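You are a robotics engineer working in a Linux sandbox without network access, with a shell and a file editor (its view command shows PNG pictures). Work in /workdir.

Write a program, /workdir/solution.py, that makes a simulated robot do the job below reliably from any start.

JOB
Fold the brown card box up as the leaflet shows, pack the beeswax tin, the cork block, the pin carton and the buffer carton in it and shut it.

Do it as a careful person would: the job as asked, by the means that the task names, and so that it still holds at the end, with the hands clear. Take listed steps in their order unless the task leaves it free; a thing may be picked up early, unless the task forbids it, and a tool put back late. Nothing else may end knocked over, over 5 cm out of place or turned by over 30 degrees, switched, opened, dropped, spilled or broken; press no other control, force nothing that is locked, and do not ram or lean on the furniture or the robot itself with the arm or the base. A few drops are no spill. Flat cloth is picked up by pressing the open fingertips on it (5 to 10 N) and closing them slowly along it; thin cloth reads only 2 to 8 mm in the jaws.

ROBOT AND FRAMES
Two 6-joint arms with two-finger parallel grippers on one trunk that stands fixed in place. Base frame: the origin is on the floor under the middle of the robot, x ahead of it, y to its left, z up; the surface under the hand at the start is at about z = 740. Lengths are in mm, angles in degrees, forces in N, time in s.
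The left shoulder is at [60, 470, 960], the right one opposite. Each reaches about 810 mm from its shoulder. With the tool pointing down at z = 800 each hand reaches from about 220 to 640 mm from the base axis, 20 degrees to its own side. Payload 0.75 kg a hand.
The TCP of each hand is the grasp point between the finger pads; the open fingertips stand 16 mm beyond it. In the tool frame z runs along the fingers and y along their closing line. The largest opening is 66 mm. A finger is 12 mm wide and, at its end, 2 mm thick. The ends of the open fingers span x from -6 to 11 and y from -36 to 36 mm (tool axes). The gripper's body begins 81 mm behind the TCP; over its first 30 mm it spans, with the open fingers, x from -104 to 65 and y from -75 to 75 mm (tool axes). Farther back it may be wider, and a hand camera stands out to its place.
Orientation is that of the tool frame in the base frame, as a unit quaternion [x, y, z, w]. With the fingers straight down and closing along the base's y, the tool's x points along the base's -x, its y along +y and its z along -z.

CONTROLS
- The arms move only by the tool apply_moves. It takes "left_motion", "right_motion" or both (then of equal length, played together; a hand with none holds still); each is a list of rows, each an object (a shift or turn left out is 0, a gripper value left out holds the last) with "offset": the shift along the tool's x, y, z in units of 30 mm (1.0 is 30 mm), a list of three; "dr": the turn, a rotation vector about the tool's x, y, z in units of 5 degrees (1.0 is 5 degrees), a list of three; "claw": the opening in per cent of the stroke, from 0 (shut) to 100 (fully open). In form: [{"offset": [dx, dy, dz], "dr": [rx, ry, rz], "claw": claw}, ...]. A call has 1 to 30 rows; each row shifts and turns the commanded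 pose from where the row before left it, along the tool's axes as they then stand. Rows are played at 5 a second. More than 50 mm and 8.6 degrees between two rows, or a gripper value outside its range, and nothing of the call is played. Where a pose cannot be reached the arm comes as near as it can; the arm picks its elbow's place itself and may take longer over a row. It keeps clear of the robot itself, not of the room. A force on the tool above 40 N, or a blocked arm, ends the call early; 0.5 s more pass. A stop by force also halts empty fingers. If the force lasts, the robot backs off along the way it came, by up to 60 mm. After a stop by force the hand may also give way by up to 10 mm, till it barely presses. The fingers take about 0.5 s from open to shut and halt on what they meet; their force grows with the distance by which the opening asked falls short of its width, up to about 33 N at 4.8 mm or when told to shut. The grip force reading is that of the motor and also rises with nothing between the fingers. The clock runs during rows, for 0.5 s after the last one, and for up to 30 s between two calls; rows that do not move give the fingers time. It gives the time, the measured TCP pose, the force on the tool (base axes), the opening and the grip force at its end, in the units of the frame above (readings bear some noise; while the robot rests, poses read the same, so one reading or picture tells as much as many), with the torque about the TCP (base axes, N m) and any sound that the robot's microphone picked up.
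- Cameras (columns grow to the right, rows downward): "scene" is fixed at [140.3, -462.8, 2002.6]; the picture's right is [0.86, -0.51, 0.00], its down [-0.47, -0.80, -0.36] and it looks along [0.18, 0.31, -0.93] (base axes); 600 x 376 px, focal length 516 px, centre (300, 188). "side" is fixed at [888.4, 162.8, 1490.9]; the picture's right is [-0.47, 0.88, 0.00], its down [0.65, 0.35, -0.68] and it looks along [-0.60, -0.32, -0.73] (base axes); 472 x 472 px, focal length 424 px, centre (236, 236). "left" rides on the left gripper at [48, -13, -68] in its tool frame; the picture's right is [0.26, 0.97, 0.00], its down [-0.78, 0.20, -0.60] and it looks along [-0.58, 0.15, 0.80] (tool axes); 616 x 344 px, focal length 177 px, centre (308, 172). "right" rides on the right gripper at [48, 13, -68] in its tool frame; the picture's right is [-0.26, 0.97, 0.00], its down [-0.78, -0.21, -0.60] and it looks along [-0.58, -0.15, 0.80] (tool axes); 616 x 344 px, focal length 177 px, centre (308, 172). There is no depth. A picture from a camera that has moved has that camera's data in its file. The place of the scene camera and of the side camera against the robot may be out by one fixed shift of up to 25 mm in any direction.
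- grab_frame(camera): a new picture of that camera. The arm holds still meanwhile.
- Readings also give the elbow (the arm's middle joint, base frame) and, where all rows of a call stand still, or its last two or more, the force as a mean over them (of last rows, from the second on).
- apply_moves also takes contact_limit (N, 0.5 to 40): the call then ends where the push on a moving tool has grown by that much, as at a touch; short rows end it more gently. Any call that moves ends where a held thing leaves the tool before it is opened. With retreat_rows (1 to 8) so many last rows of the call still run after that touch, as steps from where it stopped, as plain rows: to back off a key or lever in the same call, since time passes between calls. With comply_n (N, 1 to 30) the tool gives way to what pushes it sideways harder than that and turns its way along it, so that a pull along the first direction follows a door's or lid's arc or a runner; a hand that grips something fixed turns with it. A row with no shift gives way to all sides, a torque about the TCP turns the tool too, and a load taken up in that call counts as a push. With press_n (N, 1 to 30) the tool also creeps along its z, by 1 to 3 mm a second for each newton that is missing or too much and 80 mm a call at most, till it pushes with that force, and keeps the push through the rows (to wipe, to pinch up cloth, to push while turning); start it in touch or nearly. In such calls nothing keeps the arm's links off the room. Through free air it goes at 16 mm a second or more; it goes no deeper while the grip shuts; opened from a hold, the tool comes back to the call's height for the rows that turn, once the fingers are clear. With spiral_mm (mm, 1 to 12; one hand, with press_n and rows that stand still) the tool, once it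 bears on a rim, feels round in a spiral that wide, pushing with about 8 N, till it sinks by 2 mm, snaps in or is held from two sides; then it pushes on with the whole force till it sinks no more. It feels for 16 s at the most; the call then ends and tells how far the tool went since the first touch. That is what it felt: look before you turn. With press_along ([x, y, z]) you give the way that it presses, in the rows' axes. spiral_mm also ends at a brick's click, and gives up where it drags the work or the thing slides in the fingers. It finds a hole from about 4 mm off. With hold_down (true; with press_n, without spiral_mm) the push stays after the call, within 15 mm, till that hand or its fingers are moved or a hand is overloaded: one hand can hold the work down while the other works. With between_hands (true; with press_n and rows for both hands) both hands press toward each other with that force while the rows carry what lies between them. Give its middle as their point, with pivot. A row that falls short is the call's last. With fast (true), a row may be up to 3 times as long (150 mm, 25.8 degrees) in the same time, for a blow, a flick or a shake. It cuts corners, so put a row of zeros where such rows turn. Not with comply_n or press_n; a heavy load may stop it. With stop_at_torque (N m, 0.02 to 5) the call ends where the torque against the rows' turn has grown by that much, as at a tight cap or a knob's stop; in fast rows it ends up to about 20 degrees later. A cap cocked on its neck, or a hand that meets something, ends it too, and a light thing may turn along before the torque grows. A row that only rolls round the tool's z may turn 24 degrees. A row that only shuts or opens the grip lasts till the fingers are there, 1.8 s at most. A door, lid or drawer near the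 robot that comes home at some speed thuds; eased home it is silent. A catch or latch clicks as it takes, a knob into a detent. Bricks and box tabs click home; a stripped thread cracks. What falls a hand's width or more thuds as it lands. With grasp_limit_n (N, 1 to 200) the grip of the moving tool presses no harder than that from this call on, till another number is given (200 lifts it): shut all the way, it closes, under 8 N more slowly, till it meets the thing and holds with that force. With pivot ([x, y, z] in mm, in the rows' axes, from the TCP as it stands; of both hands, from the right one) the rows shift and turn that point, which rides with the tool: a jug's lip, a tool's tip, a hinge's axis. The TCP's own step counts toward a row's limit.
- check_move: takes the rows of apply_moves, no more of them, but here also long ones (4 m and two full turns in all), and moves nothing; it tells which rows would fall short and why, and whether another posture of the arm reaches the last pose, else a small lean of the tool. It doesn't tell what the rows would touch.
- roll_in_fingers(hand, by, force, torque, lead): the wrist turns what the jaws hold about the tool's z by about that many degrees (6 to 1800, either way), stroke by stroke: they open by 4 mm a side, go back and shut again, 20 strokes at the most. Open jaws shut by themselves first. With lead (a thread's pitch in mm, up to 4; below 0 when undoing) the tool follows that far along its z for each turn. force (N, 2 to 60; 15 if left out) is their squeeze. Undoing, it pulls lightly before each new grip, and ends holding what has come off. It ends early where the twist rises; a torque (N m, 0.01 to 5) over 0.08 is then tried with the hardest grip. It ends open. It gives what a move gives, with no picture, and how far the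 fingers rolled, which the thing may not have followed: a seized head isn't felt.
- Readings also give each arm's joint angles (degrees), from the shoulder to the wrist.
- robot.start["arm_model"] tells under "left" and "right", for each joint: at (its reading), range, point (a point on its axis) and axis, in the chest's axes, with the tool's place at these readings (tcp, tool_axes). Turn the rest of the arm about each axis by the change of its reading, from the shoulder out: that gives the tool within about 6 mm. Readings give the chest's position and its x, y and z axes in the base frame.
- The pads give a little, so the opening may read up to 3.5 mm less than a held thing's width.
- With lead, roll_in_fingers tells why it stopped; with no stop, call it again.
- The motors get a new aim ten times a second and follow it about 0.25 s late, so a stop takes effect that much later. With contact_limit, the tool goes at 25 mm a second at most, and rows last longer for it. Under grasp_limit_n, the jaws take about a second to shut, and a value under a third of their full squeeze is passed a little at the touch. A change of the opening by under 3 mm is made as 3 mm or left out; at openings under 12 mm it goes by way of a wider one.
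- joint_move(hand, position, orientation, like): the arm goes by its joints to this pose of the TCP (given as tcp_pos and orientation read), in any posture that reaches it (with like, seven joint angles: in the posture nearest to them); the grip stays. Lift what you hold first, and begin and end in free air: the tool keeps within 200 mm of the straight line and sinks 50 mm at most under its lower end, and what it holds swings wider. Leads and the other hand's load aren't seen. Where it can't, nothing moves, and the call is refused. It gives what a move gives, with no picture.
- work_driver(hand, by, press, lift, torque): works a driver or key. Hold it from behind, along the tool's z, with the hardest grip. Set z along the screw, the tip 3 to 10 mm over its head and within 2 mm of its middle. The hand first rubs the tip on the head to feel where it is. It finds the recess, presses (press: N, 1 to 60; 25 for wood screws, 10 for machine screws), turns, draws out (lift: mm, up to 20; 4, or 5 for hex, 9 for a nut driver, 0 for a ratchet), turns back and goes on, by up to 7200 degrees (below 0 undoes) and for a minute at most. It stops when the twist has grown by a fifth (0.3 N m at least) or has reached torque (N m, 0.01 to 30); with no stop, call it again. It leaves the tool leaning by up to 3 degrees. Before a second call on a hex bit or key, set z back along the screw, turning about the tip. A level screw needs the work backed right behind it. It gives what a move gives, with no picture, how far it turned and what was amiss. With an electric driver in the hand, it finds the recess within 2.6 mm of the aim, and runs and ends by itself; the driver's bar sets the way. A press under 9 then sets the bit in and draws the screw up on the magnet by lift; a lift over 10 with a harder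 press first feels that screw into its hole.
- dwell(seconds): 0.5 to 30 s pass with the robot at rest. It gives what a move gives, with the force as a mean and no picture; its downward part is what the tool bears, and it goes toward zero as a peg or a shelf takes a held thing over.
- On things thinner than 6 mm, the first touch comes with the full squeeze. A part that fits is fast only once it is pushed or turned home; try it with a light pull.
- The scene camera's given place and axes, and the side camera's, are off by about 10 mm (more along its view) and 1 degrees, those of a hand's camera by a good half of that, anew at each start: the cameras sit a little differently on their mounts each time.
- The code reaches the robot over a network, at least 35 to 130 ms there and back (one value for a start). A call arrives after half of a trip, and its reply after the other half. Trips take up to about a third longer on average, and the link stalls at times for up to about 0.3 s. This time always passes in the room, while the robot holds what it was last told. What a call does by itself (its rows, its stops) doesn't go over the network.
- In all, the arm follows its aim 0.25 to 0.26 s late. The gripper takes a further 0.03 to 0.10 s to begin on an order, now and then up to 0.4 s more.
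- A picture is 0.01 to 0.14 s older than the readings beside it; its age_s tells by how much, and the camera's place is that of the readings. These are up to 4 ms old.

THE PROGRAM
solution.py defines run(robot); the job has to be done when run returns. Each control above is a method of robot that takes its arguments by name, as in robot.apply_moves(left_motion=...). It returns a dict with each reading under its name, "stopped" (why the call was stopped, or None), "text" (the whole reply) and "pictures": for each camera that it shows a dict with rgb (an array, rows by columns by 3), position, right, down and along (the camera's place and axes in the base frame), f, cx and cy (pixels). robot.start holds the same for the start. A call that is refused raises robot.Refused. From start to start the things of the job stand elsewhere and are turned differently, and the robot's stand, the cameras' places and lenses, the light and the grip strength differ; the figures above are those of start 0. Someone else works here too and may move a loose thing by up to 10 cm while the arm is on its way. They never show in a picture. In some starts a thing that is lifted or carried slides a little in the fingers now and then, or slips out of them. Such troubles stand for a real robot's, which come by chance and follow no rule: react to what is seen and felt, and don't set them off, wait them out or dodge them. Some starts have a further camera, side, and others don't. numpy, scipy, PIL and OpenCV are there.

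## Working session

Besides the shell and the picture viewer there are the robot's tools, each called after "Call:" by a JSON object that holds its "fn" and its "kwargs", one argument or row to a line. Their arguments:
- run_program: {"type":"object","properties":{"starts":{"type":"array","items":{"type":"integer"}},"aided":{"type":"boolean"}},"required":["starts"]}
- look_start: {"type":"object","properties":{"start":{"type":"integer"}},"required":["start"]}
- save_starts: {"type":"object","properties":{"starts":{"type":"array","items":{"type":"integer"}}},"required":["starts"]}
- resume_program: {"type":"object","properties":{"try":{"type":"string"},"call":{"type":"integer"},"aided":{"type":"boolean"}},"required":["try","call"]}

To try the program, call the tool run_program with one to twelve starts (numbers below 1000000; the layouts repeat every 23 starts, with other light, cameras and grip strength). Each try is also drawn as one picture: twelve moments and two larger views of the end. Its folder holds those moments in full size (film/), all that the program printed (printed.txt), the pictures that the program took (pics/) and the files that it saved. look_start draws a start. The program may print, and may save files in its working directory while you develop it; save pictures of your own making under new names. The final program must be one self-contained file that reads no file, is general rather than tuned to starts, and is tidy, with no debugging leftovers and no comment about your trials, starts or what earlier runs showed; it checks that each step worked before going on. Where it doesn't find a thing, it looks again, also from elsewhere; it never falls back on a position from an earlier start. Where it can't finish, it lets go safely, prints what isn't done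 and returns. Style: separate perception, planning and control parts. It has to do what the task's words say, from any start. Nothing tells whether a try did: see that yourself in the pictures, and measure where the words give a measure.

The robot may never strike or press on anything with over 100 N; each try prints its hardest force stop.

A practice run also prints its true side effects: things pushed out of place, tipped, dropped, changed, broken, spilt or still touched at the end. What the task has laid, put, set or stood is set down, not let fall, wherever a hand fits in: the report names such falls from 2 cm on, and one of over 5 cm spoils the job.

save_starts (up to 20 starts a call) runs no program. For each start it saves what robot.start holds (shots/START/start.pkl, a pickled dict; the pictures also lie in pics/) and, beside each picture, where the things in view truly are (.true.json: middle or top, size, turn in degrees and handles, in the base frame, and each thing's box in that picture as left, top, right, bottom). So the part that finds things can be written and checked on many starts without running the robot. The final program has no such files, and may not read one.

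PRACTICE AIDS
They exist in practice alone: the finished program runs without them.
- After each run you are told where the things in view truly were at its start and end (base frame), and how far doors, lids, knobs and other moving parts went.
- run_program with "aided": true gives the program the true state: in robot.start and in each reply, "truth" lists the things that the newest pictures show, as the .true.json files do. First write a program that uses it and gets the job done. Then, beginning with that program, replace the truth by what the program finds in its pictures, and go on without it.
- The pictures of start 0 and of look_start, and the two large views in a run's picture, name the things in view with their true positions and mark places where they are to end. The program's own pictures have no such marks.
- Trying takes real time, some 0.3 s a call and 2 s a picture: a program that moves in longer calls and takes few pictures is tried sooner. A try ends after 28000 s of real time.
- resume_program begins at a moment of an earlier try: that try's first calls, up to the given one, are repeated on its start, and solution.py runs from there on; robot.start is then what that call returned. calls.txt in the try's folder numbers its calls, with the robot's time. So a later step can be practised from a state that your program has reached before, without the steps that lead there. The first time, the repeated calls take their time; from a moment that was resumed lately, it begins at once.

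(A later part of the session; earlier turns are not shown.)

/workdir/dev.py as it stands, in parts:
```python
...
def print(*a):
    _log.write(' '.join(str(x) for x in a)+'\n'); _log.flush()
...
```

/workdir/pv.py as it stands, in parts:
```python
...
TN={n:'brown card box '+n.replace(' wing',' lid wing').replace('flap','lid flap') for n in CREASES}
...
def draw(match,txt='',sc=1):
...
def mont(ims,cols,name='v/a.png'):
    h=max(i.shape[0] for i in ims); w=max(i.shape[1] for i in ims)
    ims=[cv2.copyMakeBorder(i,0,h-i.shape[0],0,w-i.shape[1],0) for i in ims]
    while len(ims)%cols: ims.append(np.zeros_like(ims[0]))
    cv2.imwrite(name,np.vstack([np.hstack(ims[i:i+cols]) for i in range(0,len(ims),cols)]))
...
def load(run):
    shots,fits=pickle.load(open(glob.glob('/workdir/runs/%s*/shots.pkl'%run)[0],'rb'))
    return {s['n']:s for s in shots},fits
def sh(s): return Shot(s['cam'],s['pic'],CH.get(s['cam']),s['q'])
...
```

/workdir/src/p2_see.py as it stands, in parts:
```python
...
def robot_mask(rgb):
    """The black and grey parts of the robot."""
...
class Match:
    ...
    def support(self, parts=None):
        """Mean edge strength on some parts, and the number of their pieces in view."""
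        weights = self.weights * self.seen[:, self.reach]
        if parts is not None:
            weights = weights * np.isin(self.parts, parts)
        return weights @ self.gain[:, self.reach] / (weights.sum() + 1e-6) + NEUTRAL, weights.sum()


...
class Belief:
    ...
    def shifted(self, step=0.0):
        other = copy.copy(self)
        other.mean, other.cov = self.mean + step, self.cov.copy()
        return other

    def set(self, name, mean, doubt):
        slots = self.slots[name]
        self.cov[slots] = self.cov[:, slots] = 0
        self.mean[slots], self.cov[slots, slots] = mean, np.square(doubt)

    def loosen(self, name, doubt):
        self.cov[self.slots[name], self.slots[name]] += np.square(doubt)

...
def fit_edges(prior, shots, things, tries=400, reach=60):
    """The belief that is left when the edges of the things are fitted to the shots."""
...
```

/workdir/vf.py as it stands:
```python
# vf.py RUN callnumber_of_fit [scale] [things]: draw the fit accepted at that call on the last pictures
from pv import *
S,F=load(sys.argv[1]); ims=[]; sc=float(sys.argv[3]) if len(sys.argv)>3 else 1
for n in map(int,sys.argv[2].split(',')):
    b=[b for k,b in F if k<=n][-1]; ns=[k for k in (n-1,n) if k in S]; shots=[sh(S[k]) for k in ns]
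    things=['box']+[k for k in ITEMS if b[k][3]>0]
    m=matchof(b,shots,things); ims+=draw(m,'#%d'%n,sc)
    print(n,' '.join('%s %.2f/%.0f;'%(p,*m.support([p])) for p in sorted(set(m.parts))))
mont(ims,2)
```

Call:
{"fn": "run_program", "kwargs": {
  "starts": [4,11,13,0],
  "aided": true
}}

```text
start 4: the program ran to its end; ended at 22 s after 9 calls; force stops 0; side effects: none; picture: runs/070_start4/film.png
truly, at the start (base frame, mm): brown card box middle [364.0, -168.0, 741.0], turned -88.0 degrees; beeswax tin middle [420.0, 192.0, 758.0], turned -60.0 degrees; brown card box inside top [365.0, -168.0, 743.0], turned -88.0 degrees; cork block middle [348.0, 151.0, 758.0], turned -52.0 degrees; pin carton middle [507.0, -416.0, 758.0], turned 18.0 degrees; buffer carton middle [539.0, -493.0, 758.0], turned 29.0 degrees; brown card box left side middle [359.0, -40.0, 741.0], turned to 0.0 degrees (shut 90.0, open 0.0); brown card box left front ear middle [273.0, -44.0, 741.0], turned to -0.0 degrees (shut 90.0, open 0.0); brown card box left back ear middle [441.0, -37.0, 741.0], turned to 0.0 degrees (shut 90.0, open 0.0); finish goods board middle [379.0, 168.0, 744.0], turned -60.0 degrees; brown card box left lid wing middle [523.0, -44.0, 741.0], turned to 0.0 degrees (shut 90.0, open 0.0); brown card box front wall middle [280.0, -172.0, 741.0], turned to -0.0 degrees (shut 90.0, open 0.0); brown card box back wall middle [447.0, -165.0, 741.0], turned to -0.0 degrees (shut 90.0, open 0.0); brown card box wall top middle [256.0, -172.0, 741.0], turned to -0.0 degrees (shut 90.0, open 0.0); brown card box inner wall middle [231.0, -173.0, 741.0], turned to -0.0 degrees (shut 90.0, open 0.0); brown card box right side middle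 [369.0, -296.0, 741.0], turned to 0.0 degrees (shut 90.0, open 0.0)
truly, at the end (base frame, mm): brown card box middle [364.0, -168.0, 741.0], turned -88.0 degrees; beeswax tin middle [420.0, 192.0, 758.0], turned -60.0 degrees; brown card box inside top [365.0, -168.0, 743.0], turned -88.0 degrees; cork block middle [348.0, 151.0, 758.0], turned -52.0 degrees; pin carton middle [507.0, -416.0, 758.0], turned 18.0 degrees; buffer carton middle [539.0, -493.0, 758.0], turned 29.0 degrees; brown card box right side middle [369.0, -296.0, 741.0], turned to 0.0 degrees (shut 90.0, open 0.0); brown card box right back ear middle [451.0, -293.0, 741.0], turned to 0.0 degrees (shut 90.0, open 0.0); brown card box left side middle [359.0, -40.0, 741.0], turned to 0.0 degrees (shut 90.0, open 0.0); brown card box left back ear middle [441.0, -37.0, 741.0], turned to 0.0 degrees (shut 90.0, open 0.0); brown card box right front ear middle [283.0, -299.0, 741.0], turned to -0.0 degrees (shut 90.0, open 0.0); brown card box back wall middle [447.0, -165.0, 741.0], turned to -0.0 degrees (shut 90.0, open 0.0); brown card box left front ear middle [273.0, -44.0, 741.0], turned to -0.0 degrees (shut 90.0, open 0.0); brown card box front wall middle [280.0, -172.0, 741.0], turned to -0.0 degrees (shut 90.0, open 0.0); brown card box right lid wing middle [532.0, -280.0, 741.0], turned to 0.0 degrees (shut 90.0, open 0.0); finish goods board middle [379.0, 168.0, 744.0], turned -60.0 degrees
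truly, parts that move: brown card box left side turns from 90 (shut) to 0 (open) degrees: 0 at the start, 0 to 0 on the way, 0 at the end; brown card box left front ear turns from 90 (shut) to 0 (open) degrees: -0 at the start, -0 to -0 on the way, -0 at the end; brown card box left back ear turns from 90 (shut) to 0 (open) degrees: 0 at the start, 0 to 0 on the way, 0 at the end; brown card box left lid wing turns from 90 (shut) to 0 (open) degrees: 0 at the start, 0 to 0 on the way, 0 at the end; brown card box front wall turns from 90 (shut) to 0 (open) degrees: -0 at the start, -0 to -0 on the way, -0 at the end; brown card box back wall turns from 90 (shut) to 0 (open) degrees: -0 at the start, -0 to -0 on the way, -0 at the end; brown card box wall top turns from 90 (shut) to 0 (open) degrees: -0 at the start, -0 to -0 on the way, -0 at the end; brown card box inner wall turns from 90 (shut) to 0 (open) degrees: -0 at the start, -0 to -0 on the way, -0 at the end

start 11: the program ran to its end; ended at 566 s after 179 calls; force stops 1, the hardest at 42 N; side effects: care box is still touched; care box inner is still touched; picture: runs/070_start11/film.png
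truly, at the start (base frame, mm): brown card box middle [370.0, 13.0, 741.0], turned -67.0 degrees; beeswax tin middle [566.0, 365.0, 758.0], turned -45.0 degrees; brown card box inside top [372.0, 13.0, 743.0], turned -67.0 degrees; cork block middle [507.0, 307.0, 758.0], turned -37.0 degrees; pin carton middle [487.0, -202.0, 758.0], turned 35.0 degrees; buffer carton middle [540.0, -266.0, 758.0], turned 46.0 degrees; brown card box right side middle [420.0, -105.0, 741.0], turned to 0.0 degrees (shut 90.0, open 0.0); brown card box right front ear middle [342.0, -138.0, 741.0], turned to -0.0 degrees (shut 90.0, open 0.0); brown card box left back ear middle [396.0, 163.0, 741.0], turned to 0.0 degrees (shut 90.0, open 0.0); brown card box right back ear middle [496.0, -72.0, 741.0], turned to 0.0 degrees (shut 90.0, open 0.0); brown card box left side middle [320.0, 131.0, 741.0], turned to 0.0 degrees (shut 90.0, open 0.0); brown card box left lid wing middle [475.0, 185.0, 741.0], turned to 0.0 degrees (shut 90.0, open 0.0); spare goods board middle [518.0, -239.0, 744.0], turned 40.0 degrees; brown card box front wall middle [294.0, -20.0, 741.0], turned to -0.0 degrees (shut 90.0, open 0.0); brown card box wall top middle [271.0, -30.0, 741.0], turned to -0.0 degrees (shut 90.0, open 0.0); brown card box inner wall middle [248.0, -39.0, 741.0], turned to -0.0 degrees (shut 90.0, open 0.0)
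truly, at the end (base frame, mm): brown card box middle [358.0, 9.0, 741.0], turned -82.0 degrees; beeswax tin middle [566.0, 365.0, 758.0], turned -45.0 degrees; brown card box inside top [360.0, 9.0, 743.0], turned -82.0 degrees; cork block middle [507.0, 307.0, 758.0], turned -37.0 degrees; pin carton middle [487.0, -202.0, 758.0], turned 35.0 degrees; buffer carton middle [540.0, -266.0, 758.0], turned 46.0 degrees; brown card box wall top middle [310.0, 2.0, 785.0], turned to 55.3 degrees (shut 90.0, open 0.0); brown card box inner wall middle [334.0, 6.0, 790.0], turned to 10.8 degrees (shut 90.0, open 0.0); brown card box left side middle [343.0, 121.0, 762.0], turned to 71.1 degrees (shut 90.0, open 0.0); brown card box front wall middle [302.0, 1.0, 763.0], turned to 103.4 degrees (shut 90.0, open 0.0); brown card box right front ear middle [336.0, -95.0, 767.0], turned to 146.3 degrees (shut 90.0, open 0.0); brown card box left front ear middle [310.0, 102.0, 767.0], turned to 145.7 degrees (shut 90.0, open 0.0); brown card box left back ear middle [425.0, 132.0, 762.0], turned to 0.1 degrees (shut 90.0, open 0.0); brown card box back wall middle [441.0, 20.0, 742.0], turned to 0.2 degrees (shut 90.0, open 0.0); brown card box right side middle [373.0, -104.0, 762.0], turned to 70.4 degrees (shut 90.0, open 0.0); brown card box lid middle [518.0, 30.0, 742.0], turned to -0.0 degrees (shut 90.0, open 0.0)
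truly, parts that move: brown card box right side turns from 90 (shut) to 0 (open) degrees: 0 at the start, 0 to 129.4 on the way, 70.4 at the end; brown card box right front ear turns from 90 (shut) to 0 (open) degrees: -0 at the start, -0 to 151 on the way, 146.3 at the end; brown card box left back ear turns from 90 (shut) to 0 (open) degrees: 0 at the start, 0 to 0.2 on the way, 0.1 at the end; brown card box right back ear turns from 90 (shut) to 0 (open) degrees: 0 at the start, 0 to 0.4 on the way, 0.3 at the end; brown card box left side turns from 90 (shut) to 0 (open) degrees: 0 at the start, 0 to 124.6 on the way, 71.1 at the end; brown card box left lid wing turns from 90 (shut) to 0 (open) degrees: 0 at the start, 0 to 0.1 on the way, 0.1 at the end; brown card box front wall turns from 90 (shut) to 0 (open) degrees: -0 at the start, -0 to 114.4 on the way, 103.4 at the end; brown card box wall top turns from 90 (shut) to 0 (open) degrees: -0 at the start, -0 to 55.3 on the way, 55.3 at the end

start 13: the program ran to its end; ended at 453 s after 130 calls; force stops 1, the hardest at 40 N; side effects: care box is still touched; care box inner is still touched; picture: runs/070_start13/film.png
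truly, at the start (base frame, mm): brown card box middle [313.0, -140.0, 742.0], turned -60.0 degrees; beeswax tin middle [459.0, 142.0, 758.0], turned -103.0 degrees; brown card box inside top [314.0, -139.0, 743.0], turned -60.0 degrees; cork block middle [378.0, 161.0, 758.0], turned -95.0 degrees; pin carton middle [290.0, -377.0, 758.0], turned 73.0 degrees; buffer carton middle [371.0, -395.0, 758.0], turned 84.0 degrees; brown card box left back ear middle [321.0, 12.0, 742.0], turned to 0.0 degrees (shut 90.0, open 0.0); brown card box left side middle [249.0, -29.0, 742.0], turned to -0.0 degrees (shut 90.0, open 0.0); brown card box left lid wing middle [397.0, 43.0, 741.0], turned to 0.0 degrees (shut 90.0, open 0.0); spare goods board middle [337.0, -388.0, 745.0], turned 78.0 degrees; brown card box right front ear middle [302.0, -294.0, 741.0], turned to -0.0 degrees (shut 90.0, open 0.0); brown card box left front ear middle [175.0, -71.0, 742.0], turned to -0.0 degrees (shut 90.0, open 0.0); finish goods board middle [412.0, 153.0, 744.0], turned -103.0 degrees; brown card box back wall middle [385.0, -99.0, 742.0], turned to -0.0 degrees (shut 90.0, open 0.0); brown card box right side middle [376.0, -252.0, 742.0], turned to -0.0 degrees (shut 90.0, open 0.0); brown card box lid middle [453.0, -60.0, 742.0], turned to -0.0 degrees (shut 90.0, open 0.0)
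truly, at the end (base frame, mm): brown card box middle [350.0, -87.0, 741.0], turned -87.0 degrees; beeswax tin middle [459.0, 142.0, 758.0], turned -103.0 degrees; brown card box inside top [352.0, -87.0, 743.0], turned -87.0 degrees; cork block middle [378.0, 161.0, 758.0], turned -95.0 degrees; pin carton middle [289.0, -378.0, 758.0], turned 73.0 degrees; buffer carton middle [370.0, -395.0, 758.0], turned 84.0 degrees; brown card box wall top middle [296.0, -90.0, 786.0], turned to 57.6 degrees (shut 90.0, open 0.0); brown card box inner wall middle [319.0, -88.0, 792.0], turned to 13.5 degrees (shut 90.0, open 0.0); brown card box left side middle [344.0, 24.0, 763.0], turned to 77.3 degrees (shut 90.0, open 0.0); brown card box front wall middle [290.0, -90.0, 763.0], turned to 95.5 degrees (shut 90.0, open 0.0); brown card box right front ear middle [311.0, -178.0, 767.0], turned to 122.1 degrees (shut 90.0, open 0.0); brown card box left front ear middle [301.0, -1.0, 768.0], turned to 121.3 degrees (shut 90.0, open 0.0); brown card box left back ear middle [426.0, 29.0, 762.0], turned to 0.3 degrees (shut 90.0, open 0.0); brown card box back wall middle [433.0, -82.0, 742.0], turned to 0.1 degrees (shut 90.0, open 0.0); brown card box right side middle [356.0, -198.0, 763.0], turned to 77.5 degrees (shut 90.0, open 0.0); brown card box lid middle [511.0, -78.0, 742.0], turned to -0.1 degrees (shut 90.0, open 0.0)
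truly, parts that move: brown card box left back ear turns from 90 (shut) to 0 (open) degrees: 0 at the start, 0 to 0.3 on the way, 0.3 at the end; brown card box left side turns from 90 (shut) to 0 (open) degrees: -0 at the start, -0 to 127.4 on the way, 77.3 at the end; brown card box left lid wing turns from 90 (shut) to 0 (open) degrees: 0 at the start, 0 to 0.3 on the way, 0.2 at the end; brown card box right front ear turns from 90 (shut) to 0 (open) degrees: -0 at the start, -0.1 to 128.3 on the way, 122.1 at the end; brown card box left front ear turns from 90 (shut) to 0 (open) degrees: -0 at the start, -0 to 128.4 on the way, 121.3 at the end; brown card box back wall turns from 90 (shut) to 0 (open) degrees: -0 at the start, -0.2 to 0.2 on the way, 0.1 at the end; brown card box right side turns from 90 (shut) to 0 (open) degrees: -0 at the start, -0 to 130 on the way, 77.5 at the end; brown card box lid turns from 90 (shut) to 0 (open) degrees: -0 at the start, -0.1 to 0.4 on the way, -0.1 at the end

start 0: the program ran to its end; ended at 30 s after 13 calls; force stops 1, the hardest at 40 N; side effects: none; picture: runs/070_start0/film.png
truly, at the start (base frame, mm): brown card box middle [328.0, -99.0, 741.0], turned -83.0 degrees; beeswax tin middle [407.0, 185.0, 758.0], turned -88.0 degrees; brown card box inside top [329.0, -99.0, 743.0], turned -83.0 degrees; cork block middle [324.0, 183.0, 758.0], turned -80.0 degrees; pin carton middle [322.0, -381.0, 758.0], turned 95.0 degrees; buffer carton middle [404.0, -366.0, 758.0], turned 106.0 degrees; brown card box right back ear middle [424.0, -216.0, 741.0], turned to 0.0 degrees (shut 90.0, open 0.0); brown card box right side middle [342.0, -226.0, 741.0], turned to 0.0 degrees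 (shut 90.0, open 0.0); spare goods board middle [369.0, -373.0, 744.0], turned 100.0 degrees; brown card box right lid wing middle [504.0, -197.0, 741.0], turned to 0.0 degrees (shut 90.0, open 0.0); brown card box right front ear middle [257.0, -236.0, 741.0], turned to -0.0 degrees (shut 90.0, open 0.0); brown card box back wall middle [410.0, -89.0, 741.0], turned to -0.0 degrees (shut 90.0, open 0.0); brown card box left side middle [313.0, 29.0, 741.0], turned to 0.0 degrees (shut 90.0, open 0.0); brown card box left front ear middle [228.0, 19.0, 741.0], turned to -0.0 degrees (shut 90.0, open 0.0); brown card box lid middle [488.0, -80.0, 741.0], turned to -0.0 degrees (shut 90.0, open 0.0); brown card box front wall middle [245.0, -108.0, 741.0], turned to -0.0 degrees (shut 90.0, open 0.0)
truly, at the end (base frame, mm): brown card box middle [332.0, -72.0, 741.0], turned -87.0 degrees; beeswax tin middle [407.0, 185.0, 758.0], turned -88.0 degrees; brown card box inside top [333.0, -72.0, 743.0], turned -87.0 degrees; cork block middle [324.0, 183.0, 758.0], turned -80.0 degrees; pin carton middle [322.0, -381.0, 758.0], turned 95.0 degrees; buffer carton middle [404.0, -366.0, 758.0], turned 106.0 degrees; brown card box left back ear middle [407.0, 60.0, 742.0], turned to 0.4 degrees (shut 90.0, open 0.0); brown card box right back ear middle [422.0, -195.0, 742.0], turned to 0.6 degrees (shut 90.0, open 0.0); brown card box left side middle [324.0, 56.0, 742.0], turned to 0.3 degrees (shut 90.0, open 0.0); brown card box right side middle [339.0, -200.0, 742.0], turned to 0.9 degrees (shut 90.0, open 0.0); brown card box right lid wing middle [502.0, -181.0, 742.0], turned to 0.2 degrees (shut 90.0, open 0.0); brown card box back wall middle [415.0, -68.0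, 741.0], turned to 0.0 degrees (shut 90.0, open 0.0); brown card box left lid wing middle [489.0, 55.0, 742.0], turned to 0.1 degrees (shut 90.0, open 0.0); brown card box lid middle [493.0, -63.0, 741.0], turned to 0.0 degrees (shut 90.0, open 0.0); brown card box left front ear middle [239.0, 51.0, 742.0], turned to -0.0 degrees (shut 90.0, open 0.0); finish goods board middle [359.0, 184.0, 744.0], turned -88.0 degrees
truly, parts that move: brown card box right back ear turns from 90 (shut) to 0 (open) degrees: 0 at the start, 0 to 0.6 on the way, 0.6 at the end; brown card box right side turns from 90 (shut) to 0 (open) degrees: 0 at the start, 0 to 0.9 on the way, 0.9 at the end; brown card box right lid wing turns from 90 (shut) to 0 (open) degrees: 0 at the start, 0 to 0.2 on the way, 0.2 at the end; brown card box right front ear turns from 90 (shut) to 0 (open) degrees: -0 at the start, -0 to -0 on the way, -0 at the end; brown card box back wall turns from 90 (shut) to 0 (open) degrees: -0 at the start, -0 to 0.1 on the way, 0 at the end; brown card box left side turns from 90 (shut) to 0 (open) degrees: 0 at the start, 0 to 0.3 on the way, 0.3 at the end; brown card box left front ear turns from 90 (shut) to 0 (open) degrees: -0 at the start, -0 to -0 on the way, -0 at the end; brown card box lid turns from 90 (shut) to 0 (open) degrees: -0 at the start, -0 to -0 on the way, 0 at the end
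```

```bash
cd /workdir; ./S 070 "^==\|FIT\|REFUSED\|stop\|reach" 200; tail -5 runs/070_start0/log.txt | cut -c1-250; tail -3 runs/070_start4/log.txt | cut -c1-250
```

```text
##### 070_start0
== 0 find the blank @ 0 t=0 real=0 
  FIT 39 0.69 89 base (359,-104,7) off(30.9,-5.2,0.1)  
  FIT 92 0.67 247 base (338,-98,7) off(9.7,1.4,-0.2)  
== 1 calibrate @ 9 t=22 real=14 (340,-55,0)
#13 slide:93 L(80.6,112.2,3.4) e(-6.4,-6.0,0.4) P(1,-3,-1) R(71.1,-64.0,3.5) e(4.4,-13.4,0.5) P(-1,-1,0)  | box=332,-72,3 stopped in row 7 (right hand): the force on the tool passed its limit at 40 N 
== FAILED stopped in row 7 (right hand): the force on the tool passed its limit at 40 N (the readings are from after the stop); the commanded pose is now the measured one
##### 070_start11
== 0 find the blank @ 0 t=0 real=0 
  FIT 47 0.71 102 base (382,8,23) off(11.7,-5.4,0.2)  
  FIT 97 0.62 268 base (374,9,24) off(4.0,-3.8,0.9)  
== 1 calibrate @ 7 t=18 real=13 (340,10,2)
  FIT 95 0.64 259 base (351,3,10) off(0.2,-1.3,-0.2)  
  FIT 104 0.65 261 base (344,6,3) off(0.6,-1.0,-0.2)  
  FIT 83 0.64 215 base (342,6,3) off(-1.2,-1.0,0.0)  
  FIT 96 0.59 288 base (341,6,3) off(-1.9,-1.0,-0.0)  
  FIT 81 0.65 203 base (341,6,3) off(-2.2,-0.9,-0.0)  
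== 2 fold the left side up @ 32 t=62 real=39 
  FIT 100 0.64 258 base (344,4,2) off(-2.0,-0.6,0.7) LS=71(-2) 
== 3 fold the right side up @ 53 t=134 real=81 
  FIT 98 0.65 247 base (345,6,3) off(-1.3,-2.2,0.8) LS=69(-4) RS=78(+1) WT=4(+4) 
== 4 fold the left front ear in @ 69 t=199 real=117 
  FIT 101 0.64 256 base (344,8,3) off(-1.6,-1.0,0.1) LS=70(-4) RS=77(+0) LFE=63(+1) WT=5(+5) IW=5(+5) 
== 5 fold the right front ear in @ 83 t=262 real=155 
  FIT 104 0.64 263 base (343,8,3) off(-1.9,-0.5,-0.2) LS=70(-4) RS=77(-0) LFE=63(+1) RFE=62(+0) WT=6(+6) IW=5(+5) 
== 6 fold the front wall up @ 97 t=321 real=185 
  FIT 94 0.62 253 base (342,7,3) off(-2.7,-0.7,-0.2) LS=69(-4) RS=76(-0) LFE=71(+2) RFE=72(+1) FW=40(-2) 
== 7 bend the wall top @ 110 t=390 real=231 
  FIT 92 0.61 259 base (343,7,3) off(-2.0,-1.0,-0.0) LS=58(-1) RS=62(+0) LFE=87(-1) RFE=88(-0) FW=64(-3) WT=41(+30) IW=5(+3) 
== 8 roll the inner wall in @ 122 t=446 real=261 
  FIT 85 0.59 257 base (349,8,6) off(-2.1,-1.2,-0.0) LS=59(-1) RS=62(+0) LFE=88(-1) RFE=89(-0) FW=64(-3) WT=39(+29) IW=4(+3) 
  FIT 86 0.59 260 base (355,8,8) off(-2.4,-1.0,0.4) LS=59(-1) RS=62(+0) LFE=88(-1) RFE=88(-0) FW=64(-2) WT=39(+21) IW=4(+4) 
  FIT 89 0.59 260 base (356,7,8) off(-2.2,-0.1,-0.0) LS=59(-1) RS=62(-0) LFE=88(-1) RFE=88(-0) FW=64(-2) WT=38(+21) IW=4(+4) 
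  FIT 90 0.60 259 base (356,6,8) off(-2.4,-0.9,0.6) LS=59(-1) RS=62(-0) LFE=87(-1) RFE=88(-1) FW=64(-2) WT=37(+20) 
#179 roll_inne:242 R(-42.1,-41.1,48.6) e(5.9,-1.1,33.6) P(1,1,-7) w35.2  | box=358,9,8 RFE=147 stopped in row 2 (right hand): the force on the tool passed its limit at 42 N (the readings are from afte
== FAILED stopped in row 2 (right hand): the force on the tool passed its limit at 42 N (the readings are from after the stop); the commanded pose is now the measured one
##### 070_start13
== 0 find the blank @ 0 t=0 real=0 
  FIT 39 0.71 85 base (303,-143,30) off(-10.3,-3.1,-0.4)  
  FIT 86 0.63 240 base (311,-143,30) off(-2.3,-2.8,-0.1)  
== 1 calibrate @ 9 t=22 real=16 (340,-80,0)
  FIT 86 0.65 243 base (340,-97,10) off(-0.8,3.4,-0.8)  
  FIT 105 0.66 260 base (344,-85,2) off(-1.2,4.1,-0.6)  
  FIT 79 0.64 203 base (344,-85,3) off(-1.5,3.9,-0.3)  
  FIT 87 0.56 287 base (342,-87,3) off(-3.5,2.3,0.3)  
  FIT 79 0.68 188 base (341,-87,3) off(-3.8,1.8,0.5)  
== 2 fold the left side up @ 34 t=68 real=45 
  FIT 104 0.65 261 base (343,-90,3) off(-3.5,1.2,-0.4) LS=74(-2) 
== 3 fold the right side up @ 51 t=130 real=83 
  FIT 100 0.63 261 base (342,-88,3) off(-3.5,1.3,-0.0) LS=73(-3) RS=78(+1) 
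== 4 fold the left front ear in @ 72 t=201 real=123 
  FIT 106 0.65 267 base (344,-86,3) off(-3.4,0.4,-0.1) LS=73(-2) RS=78(+1) LFE=62(+0) WT=5(+5) IW=5(+5) 
== 5 fold the right front ear in @ 86 t=259 real=162 
  FIT 107 0.65 271 base (342,-86,2) off(-3.6,1.2,0.3) LS=74(-2) RS=77(+0) LFE=63(+1) RFE=61(+0) WT=5(+5) IW=4(+4) 
== 6 fold the front wall up @ 100 t=317 real=194 
  FIT 93 0.60 263 base (344,-86,3) off(-4.1,1.4,-0.2) LS=72(-3) RS=76(-0) LFE=74(+2) RFE=74(+1) FW=44(-2) 
== 7 bend the wall top @ 113 t=384 real=239 
  FIT 100 0.66 243 base (344,-85,3) off(-3.6,2.0,-0.2) LS=67(-2) RS=68(-1) LFE=77(+1) RFE=77(+1) FW=58(+0) WT=24(-2) 
== 8 roll the inner wall in @ 125 t=438 real=269 
#130 roll_inne:241 R(-47.1,-39.2,49.8) e(2.1,0.2,19.8) P(3,1,-5) w39.8  | box=350,-87,3 LS=77 RS=78 LFE=121 RFE=122 FW=96 WT=58 IW=14 stopped in row 22 (right hand): the force on the tool passed its l
== FAILED stopped in row 22 (right hand): the force on the tool passed its limit at 40 N (the readings are from after the stop); the commanded pose is now the measured one
##### 070_start4
== 0 find the blank @ 0 t=0 real=0 
  FIT 36 0.69 82 base (364,-185,2) off(-0.2,-16.6,-0.1)  
  FIT 79 0.58 247 base (363,-175,2) off(-0.7,-6.9,0.3)  
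== 1 calibrate @ 9 t=22 real=16 (340,-105,-2)
== FAILED the left hand cannot reach [430. -87. 818.]
#10 slide:90 L(70.3,85.6,76.8) e(0.3,0.6,-1.2) P(2,-5,-2) R(71.0,-84.8,77.5) e(1.0,0.2,-0.5) P(3,2,-1)  |  
#11 slide:91 L(68.9,84.9,17.2) e(-1.1,-0.1,0.2) P(0,1,-1) R(69.6,-85.6,16.2) e(-0.4,-0.6,-0.8) P(0,0,-2)  |  
#12 slide:92 L(68.7,88.5,3.0) e(-1.3,3.5,0.0) P(2,-5,-18) R(66.2,-87.5,0.8) e(-3.8,-2.5,-2.2) P(1,2,-16)  |  
#13 slide:93 L(80.6,112.2,3.4) e(-6.4,-6.0,0.4) P(1,-3,-1) R(71.1,-64.0,3.5) e(4.4,-13.4,0.5) P(-1,-1,0)  | box=332,-72,3 stopped in row 7 (right hand): the force on the tool passed its limit at 40 N (the readings are from after the stop); the comman
== FAILED stopped in row 7 (right hand): the force on the tool passed its limit at 40 N (the readings are from after the stop); the commanded pose is now the measured one
  FIT 79 0.58 247 base (363,-175,2) off(-0.7,-6.9,0.3)  
== 1 calibrate @ 9 t=22 real=16 (340,-105,-2)
== FAILED the left hand cannot reach [430. -87. 818.]
```

```bash
cd /workdir; ./L 070_start13 7 | cut -c1-230;  ./L 070_start11 7 7| cut -c1-230; ./L 070_start13 2 3 | cut -c1-170
```

```text
== 7 bend the wall top @ 113 t=384 real=239 
#114 hold_down:38 L(22.2,52.0,87.9) e(0.2,-0.0,-0.1) P(3,-5,-1) R(-90.4,-38.1,110.9) e(-1.0,1.1,-0.7) P(2,2,-0)  |  
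#115 hold_down:39 L(21.1,53.9,9.6) e(-0.9,1.9,-1.4) P(2,-1,-1)  |  
#116 hold_down:40 L(21.9,52.8,2.2) e(-0.1,0.8,-0.8) P(-2,4,-24)  |  
#117 bend_wall:211 R(-104.4,-39.6,42.2) e(-0.1,-1.1,0.6) P(-1,-1,-2)  |  
#118 bend_wall:212 R(-32.7,-40.6,81.8) e(3.7,0.4,0.1) P(0,-3,3)  | LS=69 RS=70 LFE=88 RFE=88 FW=86 WT=3 IW=2 
#119 bend_wall:213 R(-3.6,-40.5,71.2) e(1.4,1.9,4.6) P(2,3,-14)  | LFE=124 RFE=124 FW=100 WT=43 IW=12 
#120 bend_wall:214  | LFE=128 RFE=128 WT=49 IW=10 
#121 bend_wall:215 R(-70.6,-39.5,87.2) e(-0.5,0.4,0.3) P(-2,-3,3)  | LFE=76 RFE=76 FW=58 WT=27 IW=2 
#122 lift:33 L(22.2,51.8,113.4) e(0.2,-0.2,3.4) P(0,0,1) R(-71.0,-39.4,109.9) e(-0.9,0.4,-0.1) P(0,0,3)  |  
  FIT 100 0.66 243 base (344,-85,3) off(-3.6,2.0,-0.2) LS=67(-2) RS=68(-1) LFE=77(+1) RFE=77(+1) FW=58(+0) WT=24(-2) 
== 8 roll the inner wall in @ 125 t=438 real=269 
#126 hold_down:38 L(23.3,51.3,89.4) e(1.3,-0.7,1.4) P(3,-5,-1) R(-104.0,-39.3,117.7) e(0.1,0.7,-0.8) P(-1,-1,-2)  |  
#127 hold_down:39 L(20.9,52.4,9.9) e(-1.1,0.4,-1.1) P(0,1,-1)  |  
#128 hold_down:40 L(21.1,52.2,2.0) e(-0.9,0.2,-1.0) P(-4,7,-22)  | box=349,-88,3 
#129 roll_inne:237 R(-104.9,-38.9,70.7) e(-0.8,1.1,2.2) P(-2,-1,-2)  |  
#130 roll_inne:241 R(-47.1,-39.2,49.8) e(2.1,0.2,19.8) P(3,1,-5) w39.8  | box=350,-87,3 LS=77 RS=78 LFE=121 RFE=122 FW=96 WT=58 IW=14 stopped in row 22 (right hand): the force on the tool passed its limit at 40 N (the readings are
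== FAILED stopped in row 22 (right hand): the force on the tool passed its limit at 40 N (the readings are from after the stop); the commanded pose is now the measured one
== 7 bend the wall top @ 110 t=390 real=231 
#111 hold_down:38 L(23.4,51.7,87.4) e(1.4,-0.3,-0.6) P(2,-3,-2) R(-94.6,-38.5,106.2) e(-1.3,0.6,-0.9) P(1,4,-0)  |  
#112 hold_down:39 L(21.1,52.4,9.7) e(-0.9,0.4,-1.3) P(-1,0,-2)  |  
#113 hold_down:40 L(19.9,53.5,1.9) e(-2.1,1.5,-1.1) P(-3,3,-23)  |  
#114 bend_wall:211 R(-108.4,-39.1,37.4) e(-0.1,-0.7,0.3) P(0,-1,-2)  |  
#115 bend_wall:212 R(-32.5,-42.7,80.7) e(3.9,-1.7,-1.1) P(0,-3,2)  | LS=66 RS=69 LFE=88 RFE=88 FW=86 WT=3 IW=2 
#116 bend_wall:213 R(-4.1,-40.2,71.2) e(0.9,2.2,4.6) P(3,5,-13)  | LS=64 RS=66 LFE=144 RFE=151 FW=108 WT=25 IW=11 
#117 bend_wall:214  | LS=53 RS=54 LFE=148 FW=114 WT=18 IW=5 
#118 bend_wall:215 R(-71.9,-39.1,88.0) e(-1.8,0.8,1.1) P(-1,-5,2)  | LS=59 RS=62 LFE=89 RFE=89 FW=67 WT=11 IW=2 
#119 lift:33 L(22.1,50.9,111.0) e(0.1,-1.1,1.0) P(-1,0,2) R(-71.8,-38.9,111.3) e(-1.7,1.0,1.3) P(0,0,3)  |  
  FIT 92 0.61 259 base (343,7,3) off(-2.0,-1.0,-0.0) LS=58(-1) RS=62(+0) LFE=87(-1) RFE=88(-0) FW=64(-3) WT=41(+30) IW=5(+3) 
== 2 fold the left side up @ 34 t=68 real=45 
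#35 hold_down:38 L(1.6,125.1,77.1) e(1.6,-0.1,1.4) P(0,2,2) R(0.9,-48.1,87.6) e(0.9,-3.1,-0.4) P(3,2,-1)  |  
#36 hold_down:39 R(3.9,-45.2,12.9) e(3.9,-0.2,1.9) P(-1,1,-1)  |  
#37 hold_down:39 R(2.8,-44.0,11.7) e(2.8,1.0,0.7) P(-1,0,-0)  |  
#38 hold_down:40 R(0.8,-44.2,2.8) e(0.8,0.8,-0.2) P(-3,-4,-29)  | box=345,-88,3 
#39 scoop:113 L(0.4,126.6,11.8) e(0.4,1.4,-0.9) P(0,0,-3)  |  
#40 scoop:114 L(0.6,116.5,5.0) e(0.6,-0.7,-0.7) P(3,-7,-5)  |  
#41 scoop:115 L(3.0,113.6,5.7) e(3.0,-3.6,-0.0) P(0,-19,-0) R(0.8,-46.5,2.6) e(0.8,-1.5,-0.4) P(2,9,-27)  | box=346,-91,3 
#42 scoop:118 L(3.8,108.6,24.0) e(0.8,5.1,-11.0) P(3,-18,-2)  | LS=27 
#43 scoop:121 L(0.7,133.1,39.0) e(0.7,-2.1,0.0) P(-3,4,3) R(1.3,-46.9,2.7) e(1.3,-1.9,-0.3) P(-3,0,-29)  | LS=9 
#44 fold_up:127 L(0.7,114.7,18.0) e(0.7,2.7,-3.2) P(4,-7,-2)  | box=346,-91,2 
#45 fold_up:128 L(-0.7,56.2,48.2) e(-0.7,-2.4,1.9) P(1,-4,-5)  | LS=123 
#46 fold_up:129  | box=346,-92,3 LS=127 
#47 fold_up:130 L(-0.2,96.7,45.3) e(-0.2,-2.1,0.1) P(-3,4,2)  | LS=76 
#48 lift:33 L(0.2,97.1,90.4) e(0.2,-1.6,0.4) P(0,1,3) R(-2.6,-46.7,88.9) e(-2.6,-1.7,-1.1) P(0,0,2)  | box=346,-91,3 
  FIT 104 0.65 261 base (343,-90,3) off(-3.5,1.2,-0.4) LS=74(-2) 
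== 3 fold the right side up @ 51 t=130 real=83 
#52 hold_down:38 L(-0.1,42.3,88.1) e(-0.1,-2.7,0.1) P(2,-3,-0) R(-0.9,-125.8,75.0) e(-0.9,-0.6,-0.7) P(0,-1,-2)  |  
#53 hold_down:39 L(-1.5,44.7,12.9) e(-1.5,-0.3,1.9) P(0,0,-1)  |  
#54 hold_down:40 L(-0.6,47.1,2.0) e(-0.6,2.1,-1.0) P(-4,8,-23)  | box=345,-91,2 
#55 scoop:113 R(-1.9,-125.0,12.0) e(-1.9,0.2,-0.7) P(-1,-1,-1)  | box=345,-90,2 
#56 scoop:114 R(-1.0,-125.4,5.1) e(-1.0,-8.2,-0.7) P(9,15,-17)  |  
#57 scoop:115 L(-0.7,48.1,2.0) e(-0.7,3.1,-1.0) P(0,-6,-22) R(-0.9,-114.6,7.3) e(-0.9,2.6,1.6) P(4,16,-2)  | box=345,-89,3 
#58 scoop:118 R(-14.0,-82.2,34.8) e(-13.1,22.4,-0.3) P(1,0,3)  | RS=6 
#59 scoop:121 L(-0.6,48.2,1.8) e(-0.6,3.2,-1.2) P(-4,5,-27) R(1.9,-134.6,38.1) e(1.9,0.6,-0.9) P(-4,-1,2)  |  
#60 scoop:113 R(0.2,-123.6,12.3) e(0.2,1.6,-0.4) P(2,2,-1)  |  
#61 scoop:114 R(0.2,-121.9,5.3) e(0.2,-4.7,-0.4) P(4,9,-5)  |  
#62 scoop:115 L(-0.6,48.7,1.9) e(-0.6,3.7,-1.1) P(2,-9,-24) R(-1.6,-113.2,6.3) e(-1.6,4.0,0.6) P(3,17,-2)  | box=345,-88,3 
#63 scoop:118 R(-4.0,-91.0,36.8) e(-2.4,12.0,1.8) P(-1,5,1)  | RS=63 
#64 scoop:121 L(-0.6,48.7,1.8) e(-0.6,3.7,-1.2) P(-4,4,-28) R(0.3,-134.9,38.7) e(0.3,0.3,-0.3) P(-3,-2,2)  | RS=29 
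#65 fold_up:127 R(0.8,-112.7,21.5) e(0.8,-0.7,0.2) P(3,1,-2)  |  
#66 fold_up:128 R(-2.4,-56.5,46.6) e(-2.4,2.1,0.4) P(3,4,-4)  | RS=126 
#67 fold_up:129  | RS=130 
#68 fold_up:130 R(0.6,-97.7,44.9) e(0.6,1.0,-0.3) P(-2,0,-2)  | RS=77 
#69 lift:33 L(2.4,45.6,89.6) e(2.4,0.6,-0.4) P(0,1,2) R(-0.5,-98.7,89.6) e(-0.5,0.1,-0.4) P(1,-1,3)  | box=346,-89,3 
  FIT 100 0.63 261 base (342,-88,3) off(-3.5,1.3,-0.0) LS=73(-3) RS=78(+1) 
```

```bash
cd /workdir; python3 vf.py 070_start11 122 1.5 >/dev/null; python3 - <<'E'
import cv2
im=cv2.imread('/workdir/v/a.png'); w=im.shape[1]//2
cv2.imwrite('/workdir/v/a.png',cv2.resize(cv2.hconcat([im[:330,150:700],im[:330,w+250:w+800]]),None,fx=1.4,fy=1.4))
E
```

```text
(no output)
```

View /workdir/v/a.png

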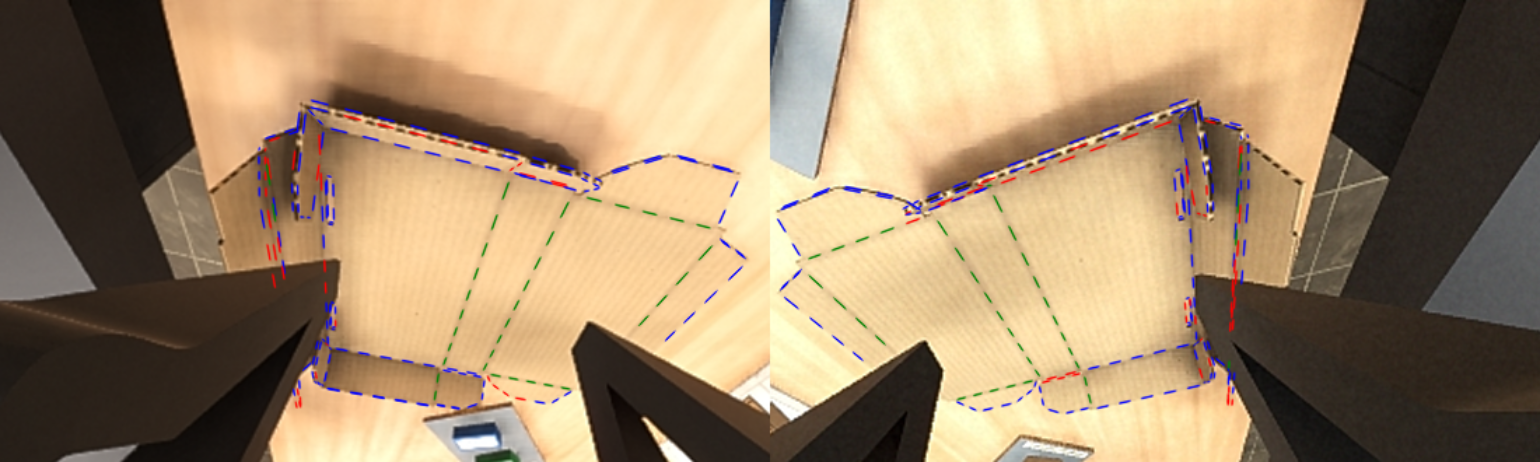

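```bash
cd /workdir; cat > t8.py <<'E'
from pv import *
S,F=load('070_start11')
own={h:np.all([robot_mask(s['pic']['rgb']) for n,s in S.items() if s['cam']==h and n<33],0) for h in HANDS}
b=[b for k,b in F if k<=121][-1]
for use in (0,1):
    shots=[sh(S[121]),sh(S[122])]
    if use:
        for s in shots: s.given.planes[...,3]=~own[s.camera]
    for fw,a in ((56,0),(56,20),(56,40),(56,60),(65,10),(65,40)):
        p=b.shifted(); p.loosen('box',(4,4,2)); p.set('front wall',fw,7); p.set('wall top',a,7)
        for k in ('left side','right side','left front ear','right front ear'): p.set(k,S[122]['T'][TN[k]]['now'],4)
        f=fit_edges(p,shots,['box']); print(use,fw,a,'->',np.r_[f.belief['front wall'],f.belief['wall top'],f.belief['inner wall']],'%.1f'%f.worth,np.array(f.match.support(['inner wall']))*[100,1])
mont([own[h].astype(np.uint8)[...,None]*np.uint8([0,0,120])+S[n]['pic']['rgb'][...,::-1]//2 for h,n in zip(HANDS,(121,122))],2)
E
python3 t8.py
```

```text
0 56 0 -> [66.8  3.8  3.6] 91.6 [45.1 31. ]
0 56 20 -> [65.  11.7  0.5] 92.6 [43.5 30.8]
0 56 40 -> [63.1 42.6  3.3] 92.0 [43.6 23.4]
0 56 60 -> [61.5 68.2  4.6] 84.4 [27.2 37.6]
0 65 10 -> [66.3  6.2  1.9] 92.8 [43.5 31. ]
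0 65 40 -> [63.8 42.1  3.3] 91.3 [38.4 22.8]
1 56 0 -> [66.8  4.7  3.8] 91.4 [43.1 33.4]
1 56 20 -> [64.8 12.5  0.7] 92.9 [41.5 32.8]
1 56 40 -> [63.  43.3  3.5] 91.0 [40.2 22.7]
1 56 60 -> [58.9 53.4  1.1] 89.6 [33.6 20.3]
1 65 10 -> [66.2  7.6  2.2] 93.7 [41.8 33.3]
1 65 40 -> [63.8 41.7  3.3] 92.2 [40.6 24.2]
```

View /workdir/v/a.png

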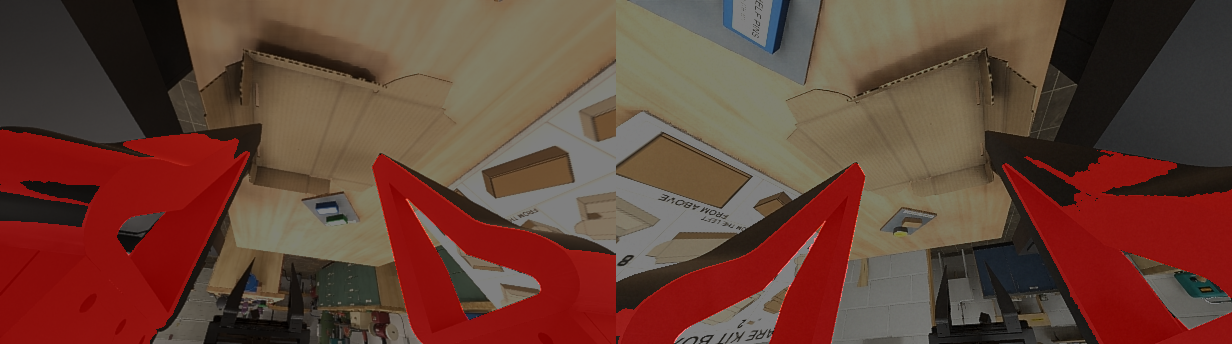

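```bash
cd /workdir; cat >> t8.py <<'E'
p=b.shifted(); p.loosen('box',(4,4,2))
for k in CREASES: p.set(k,S[122]['T'][TN[k]]['now'],1)
f=fit_edges(p,shots,['box']); ims=draw(f.match,'',4)
mont([ims[0][150:750,760:1300],ims[1][150:750,1350:1900]],2)
E
python3 t8.py >/dev/null
```

```text
Traceback (most recent call last):
  File "/workdir/t8.py", line 15, in <module>
    for k in CREASES: p.set(k,S[122]['T'][TN[k]]['now'],1)
                              ~~~~~~~~~~~^^^^^^^
KeyError: 'brown card box lid flap'
```

View /workdir/v/a.png

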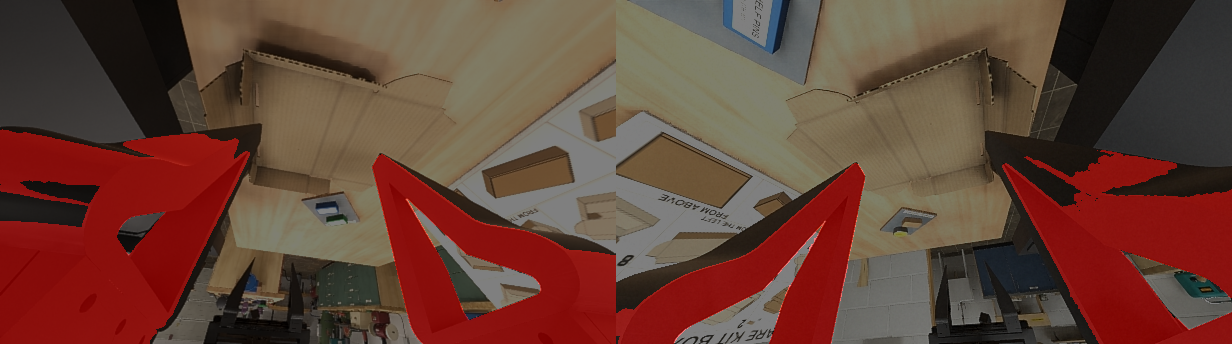

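```bash
cd /workdir; sed -i "s/for k in CREASES: p.set(k,S\[122\]\['T'\]\[TN\[k\]\]\['now'\],1)/for k in CREASES: p.set(k,S[122]['T'].get(TN[k],{}).get('now',0),1)/" t8.py; python3 t8.py >/dev/null
```

```text
(no output)
```

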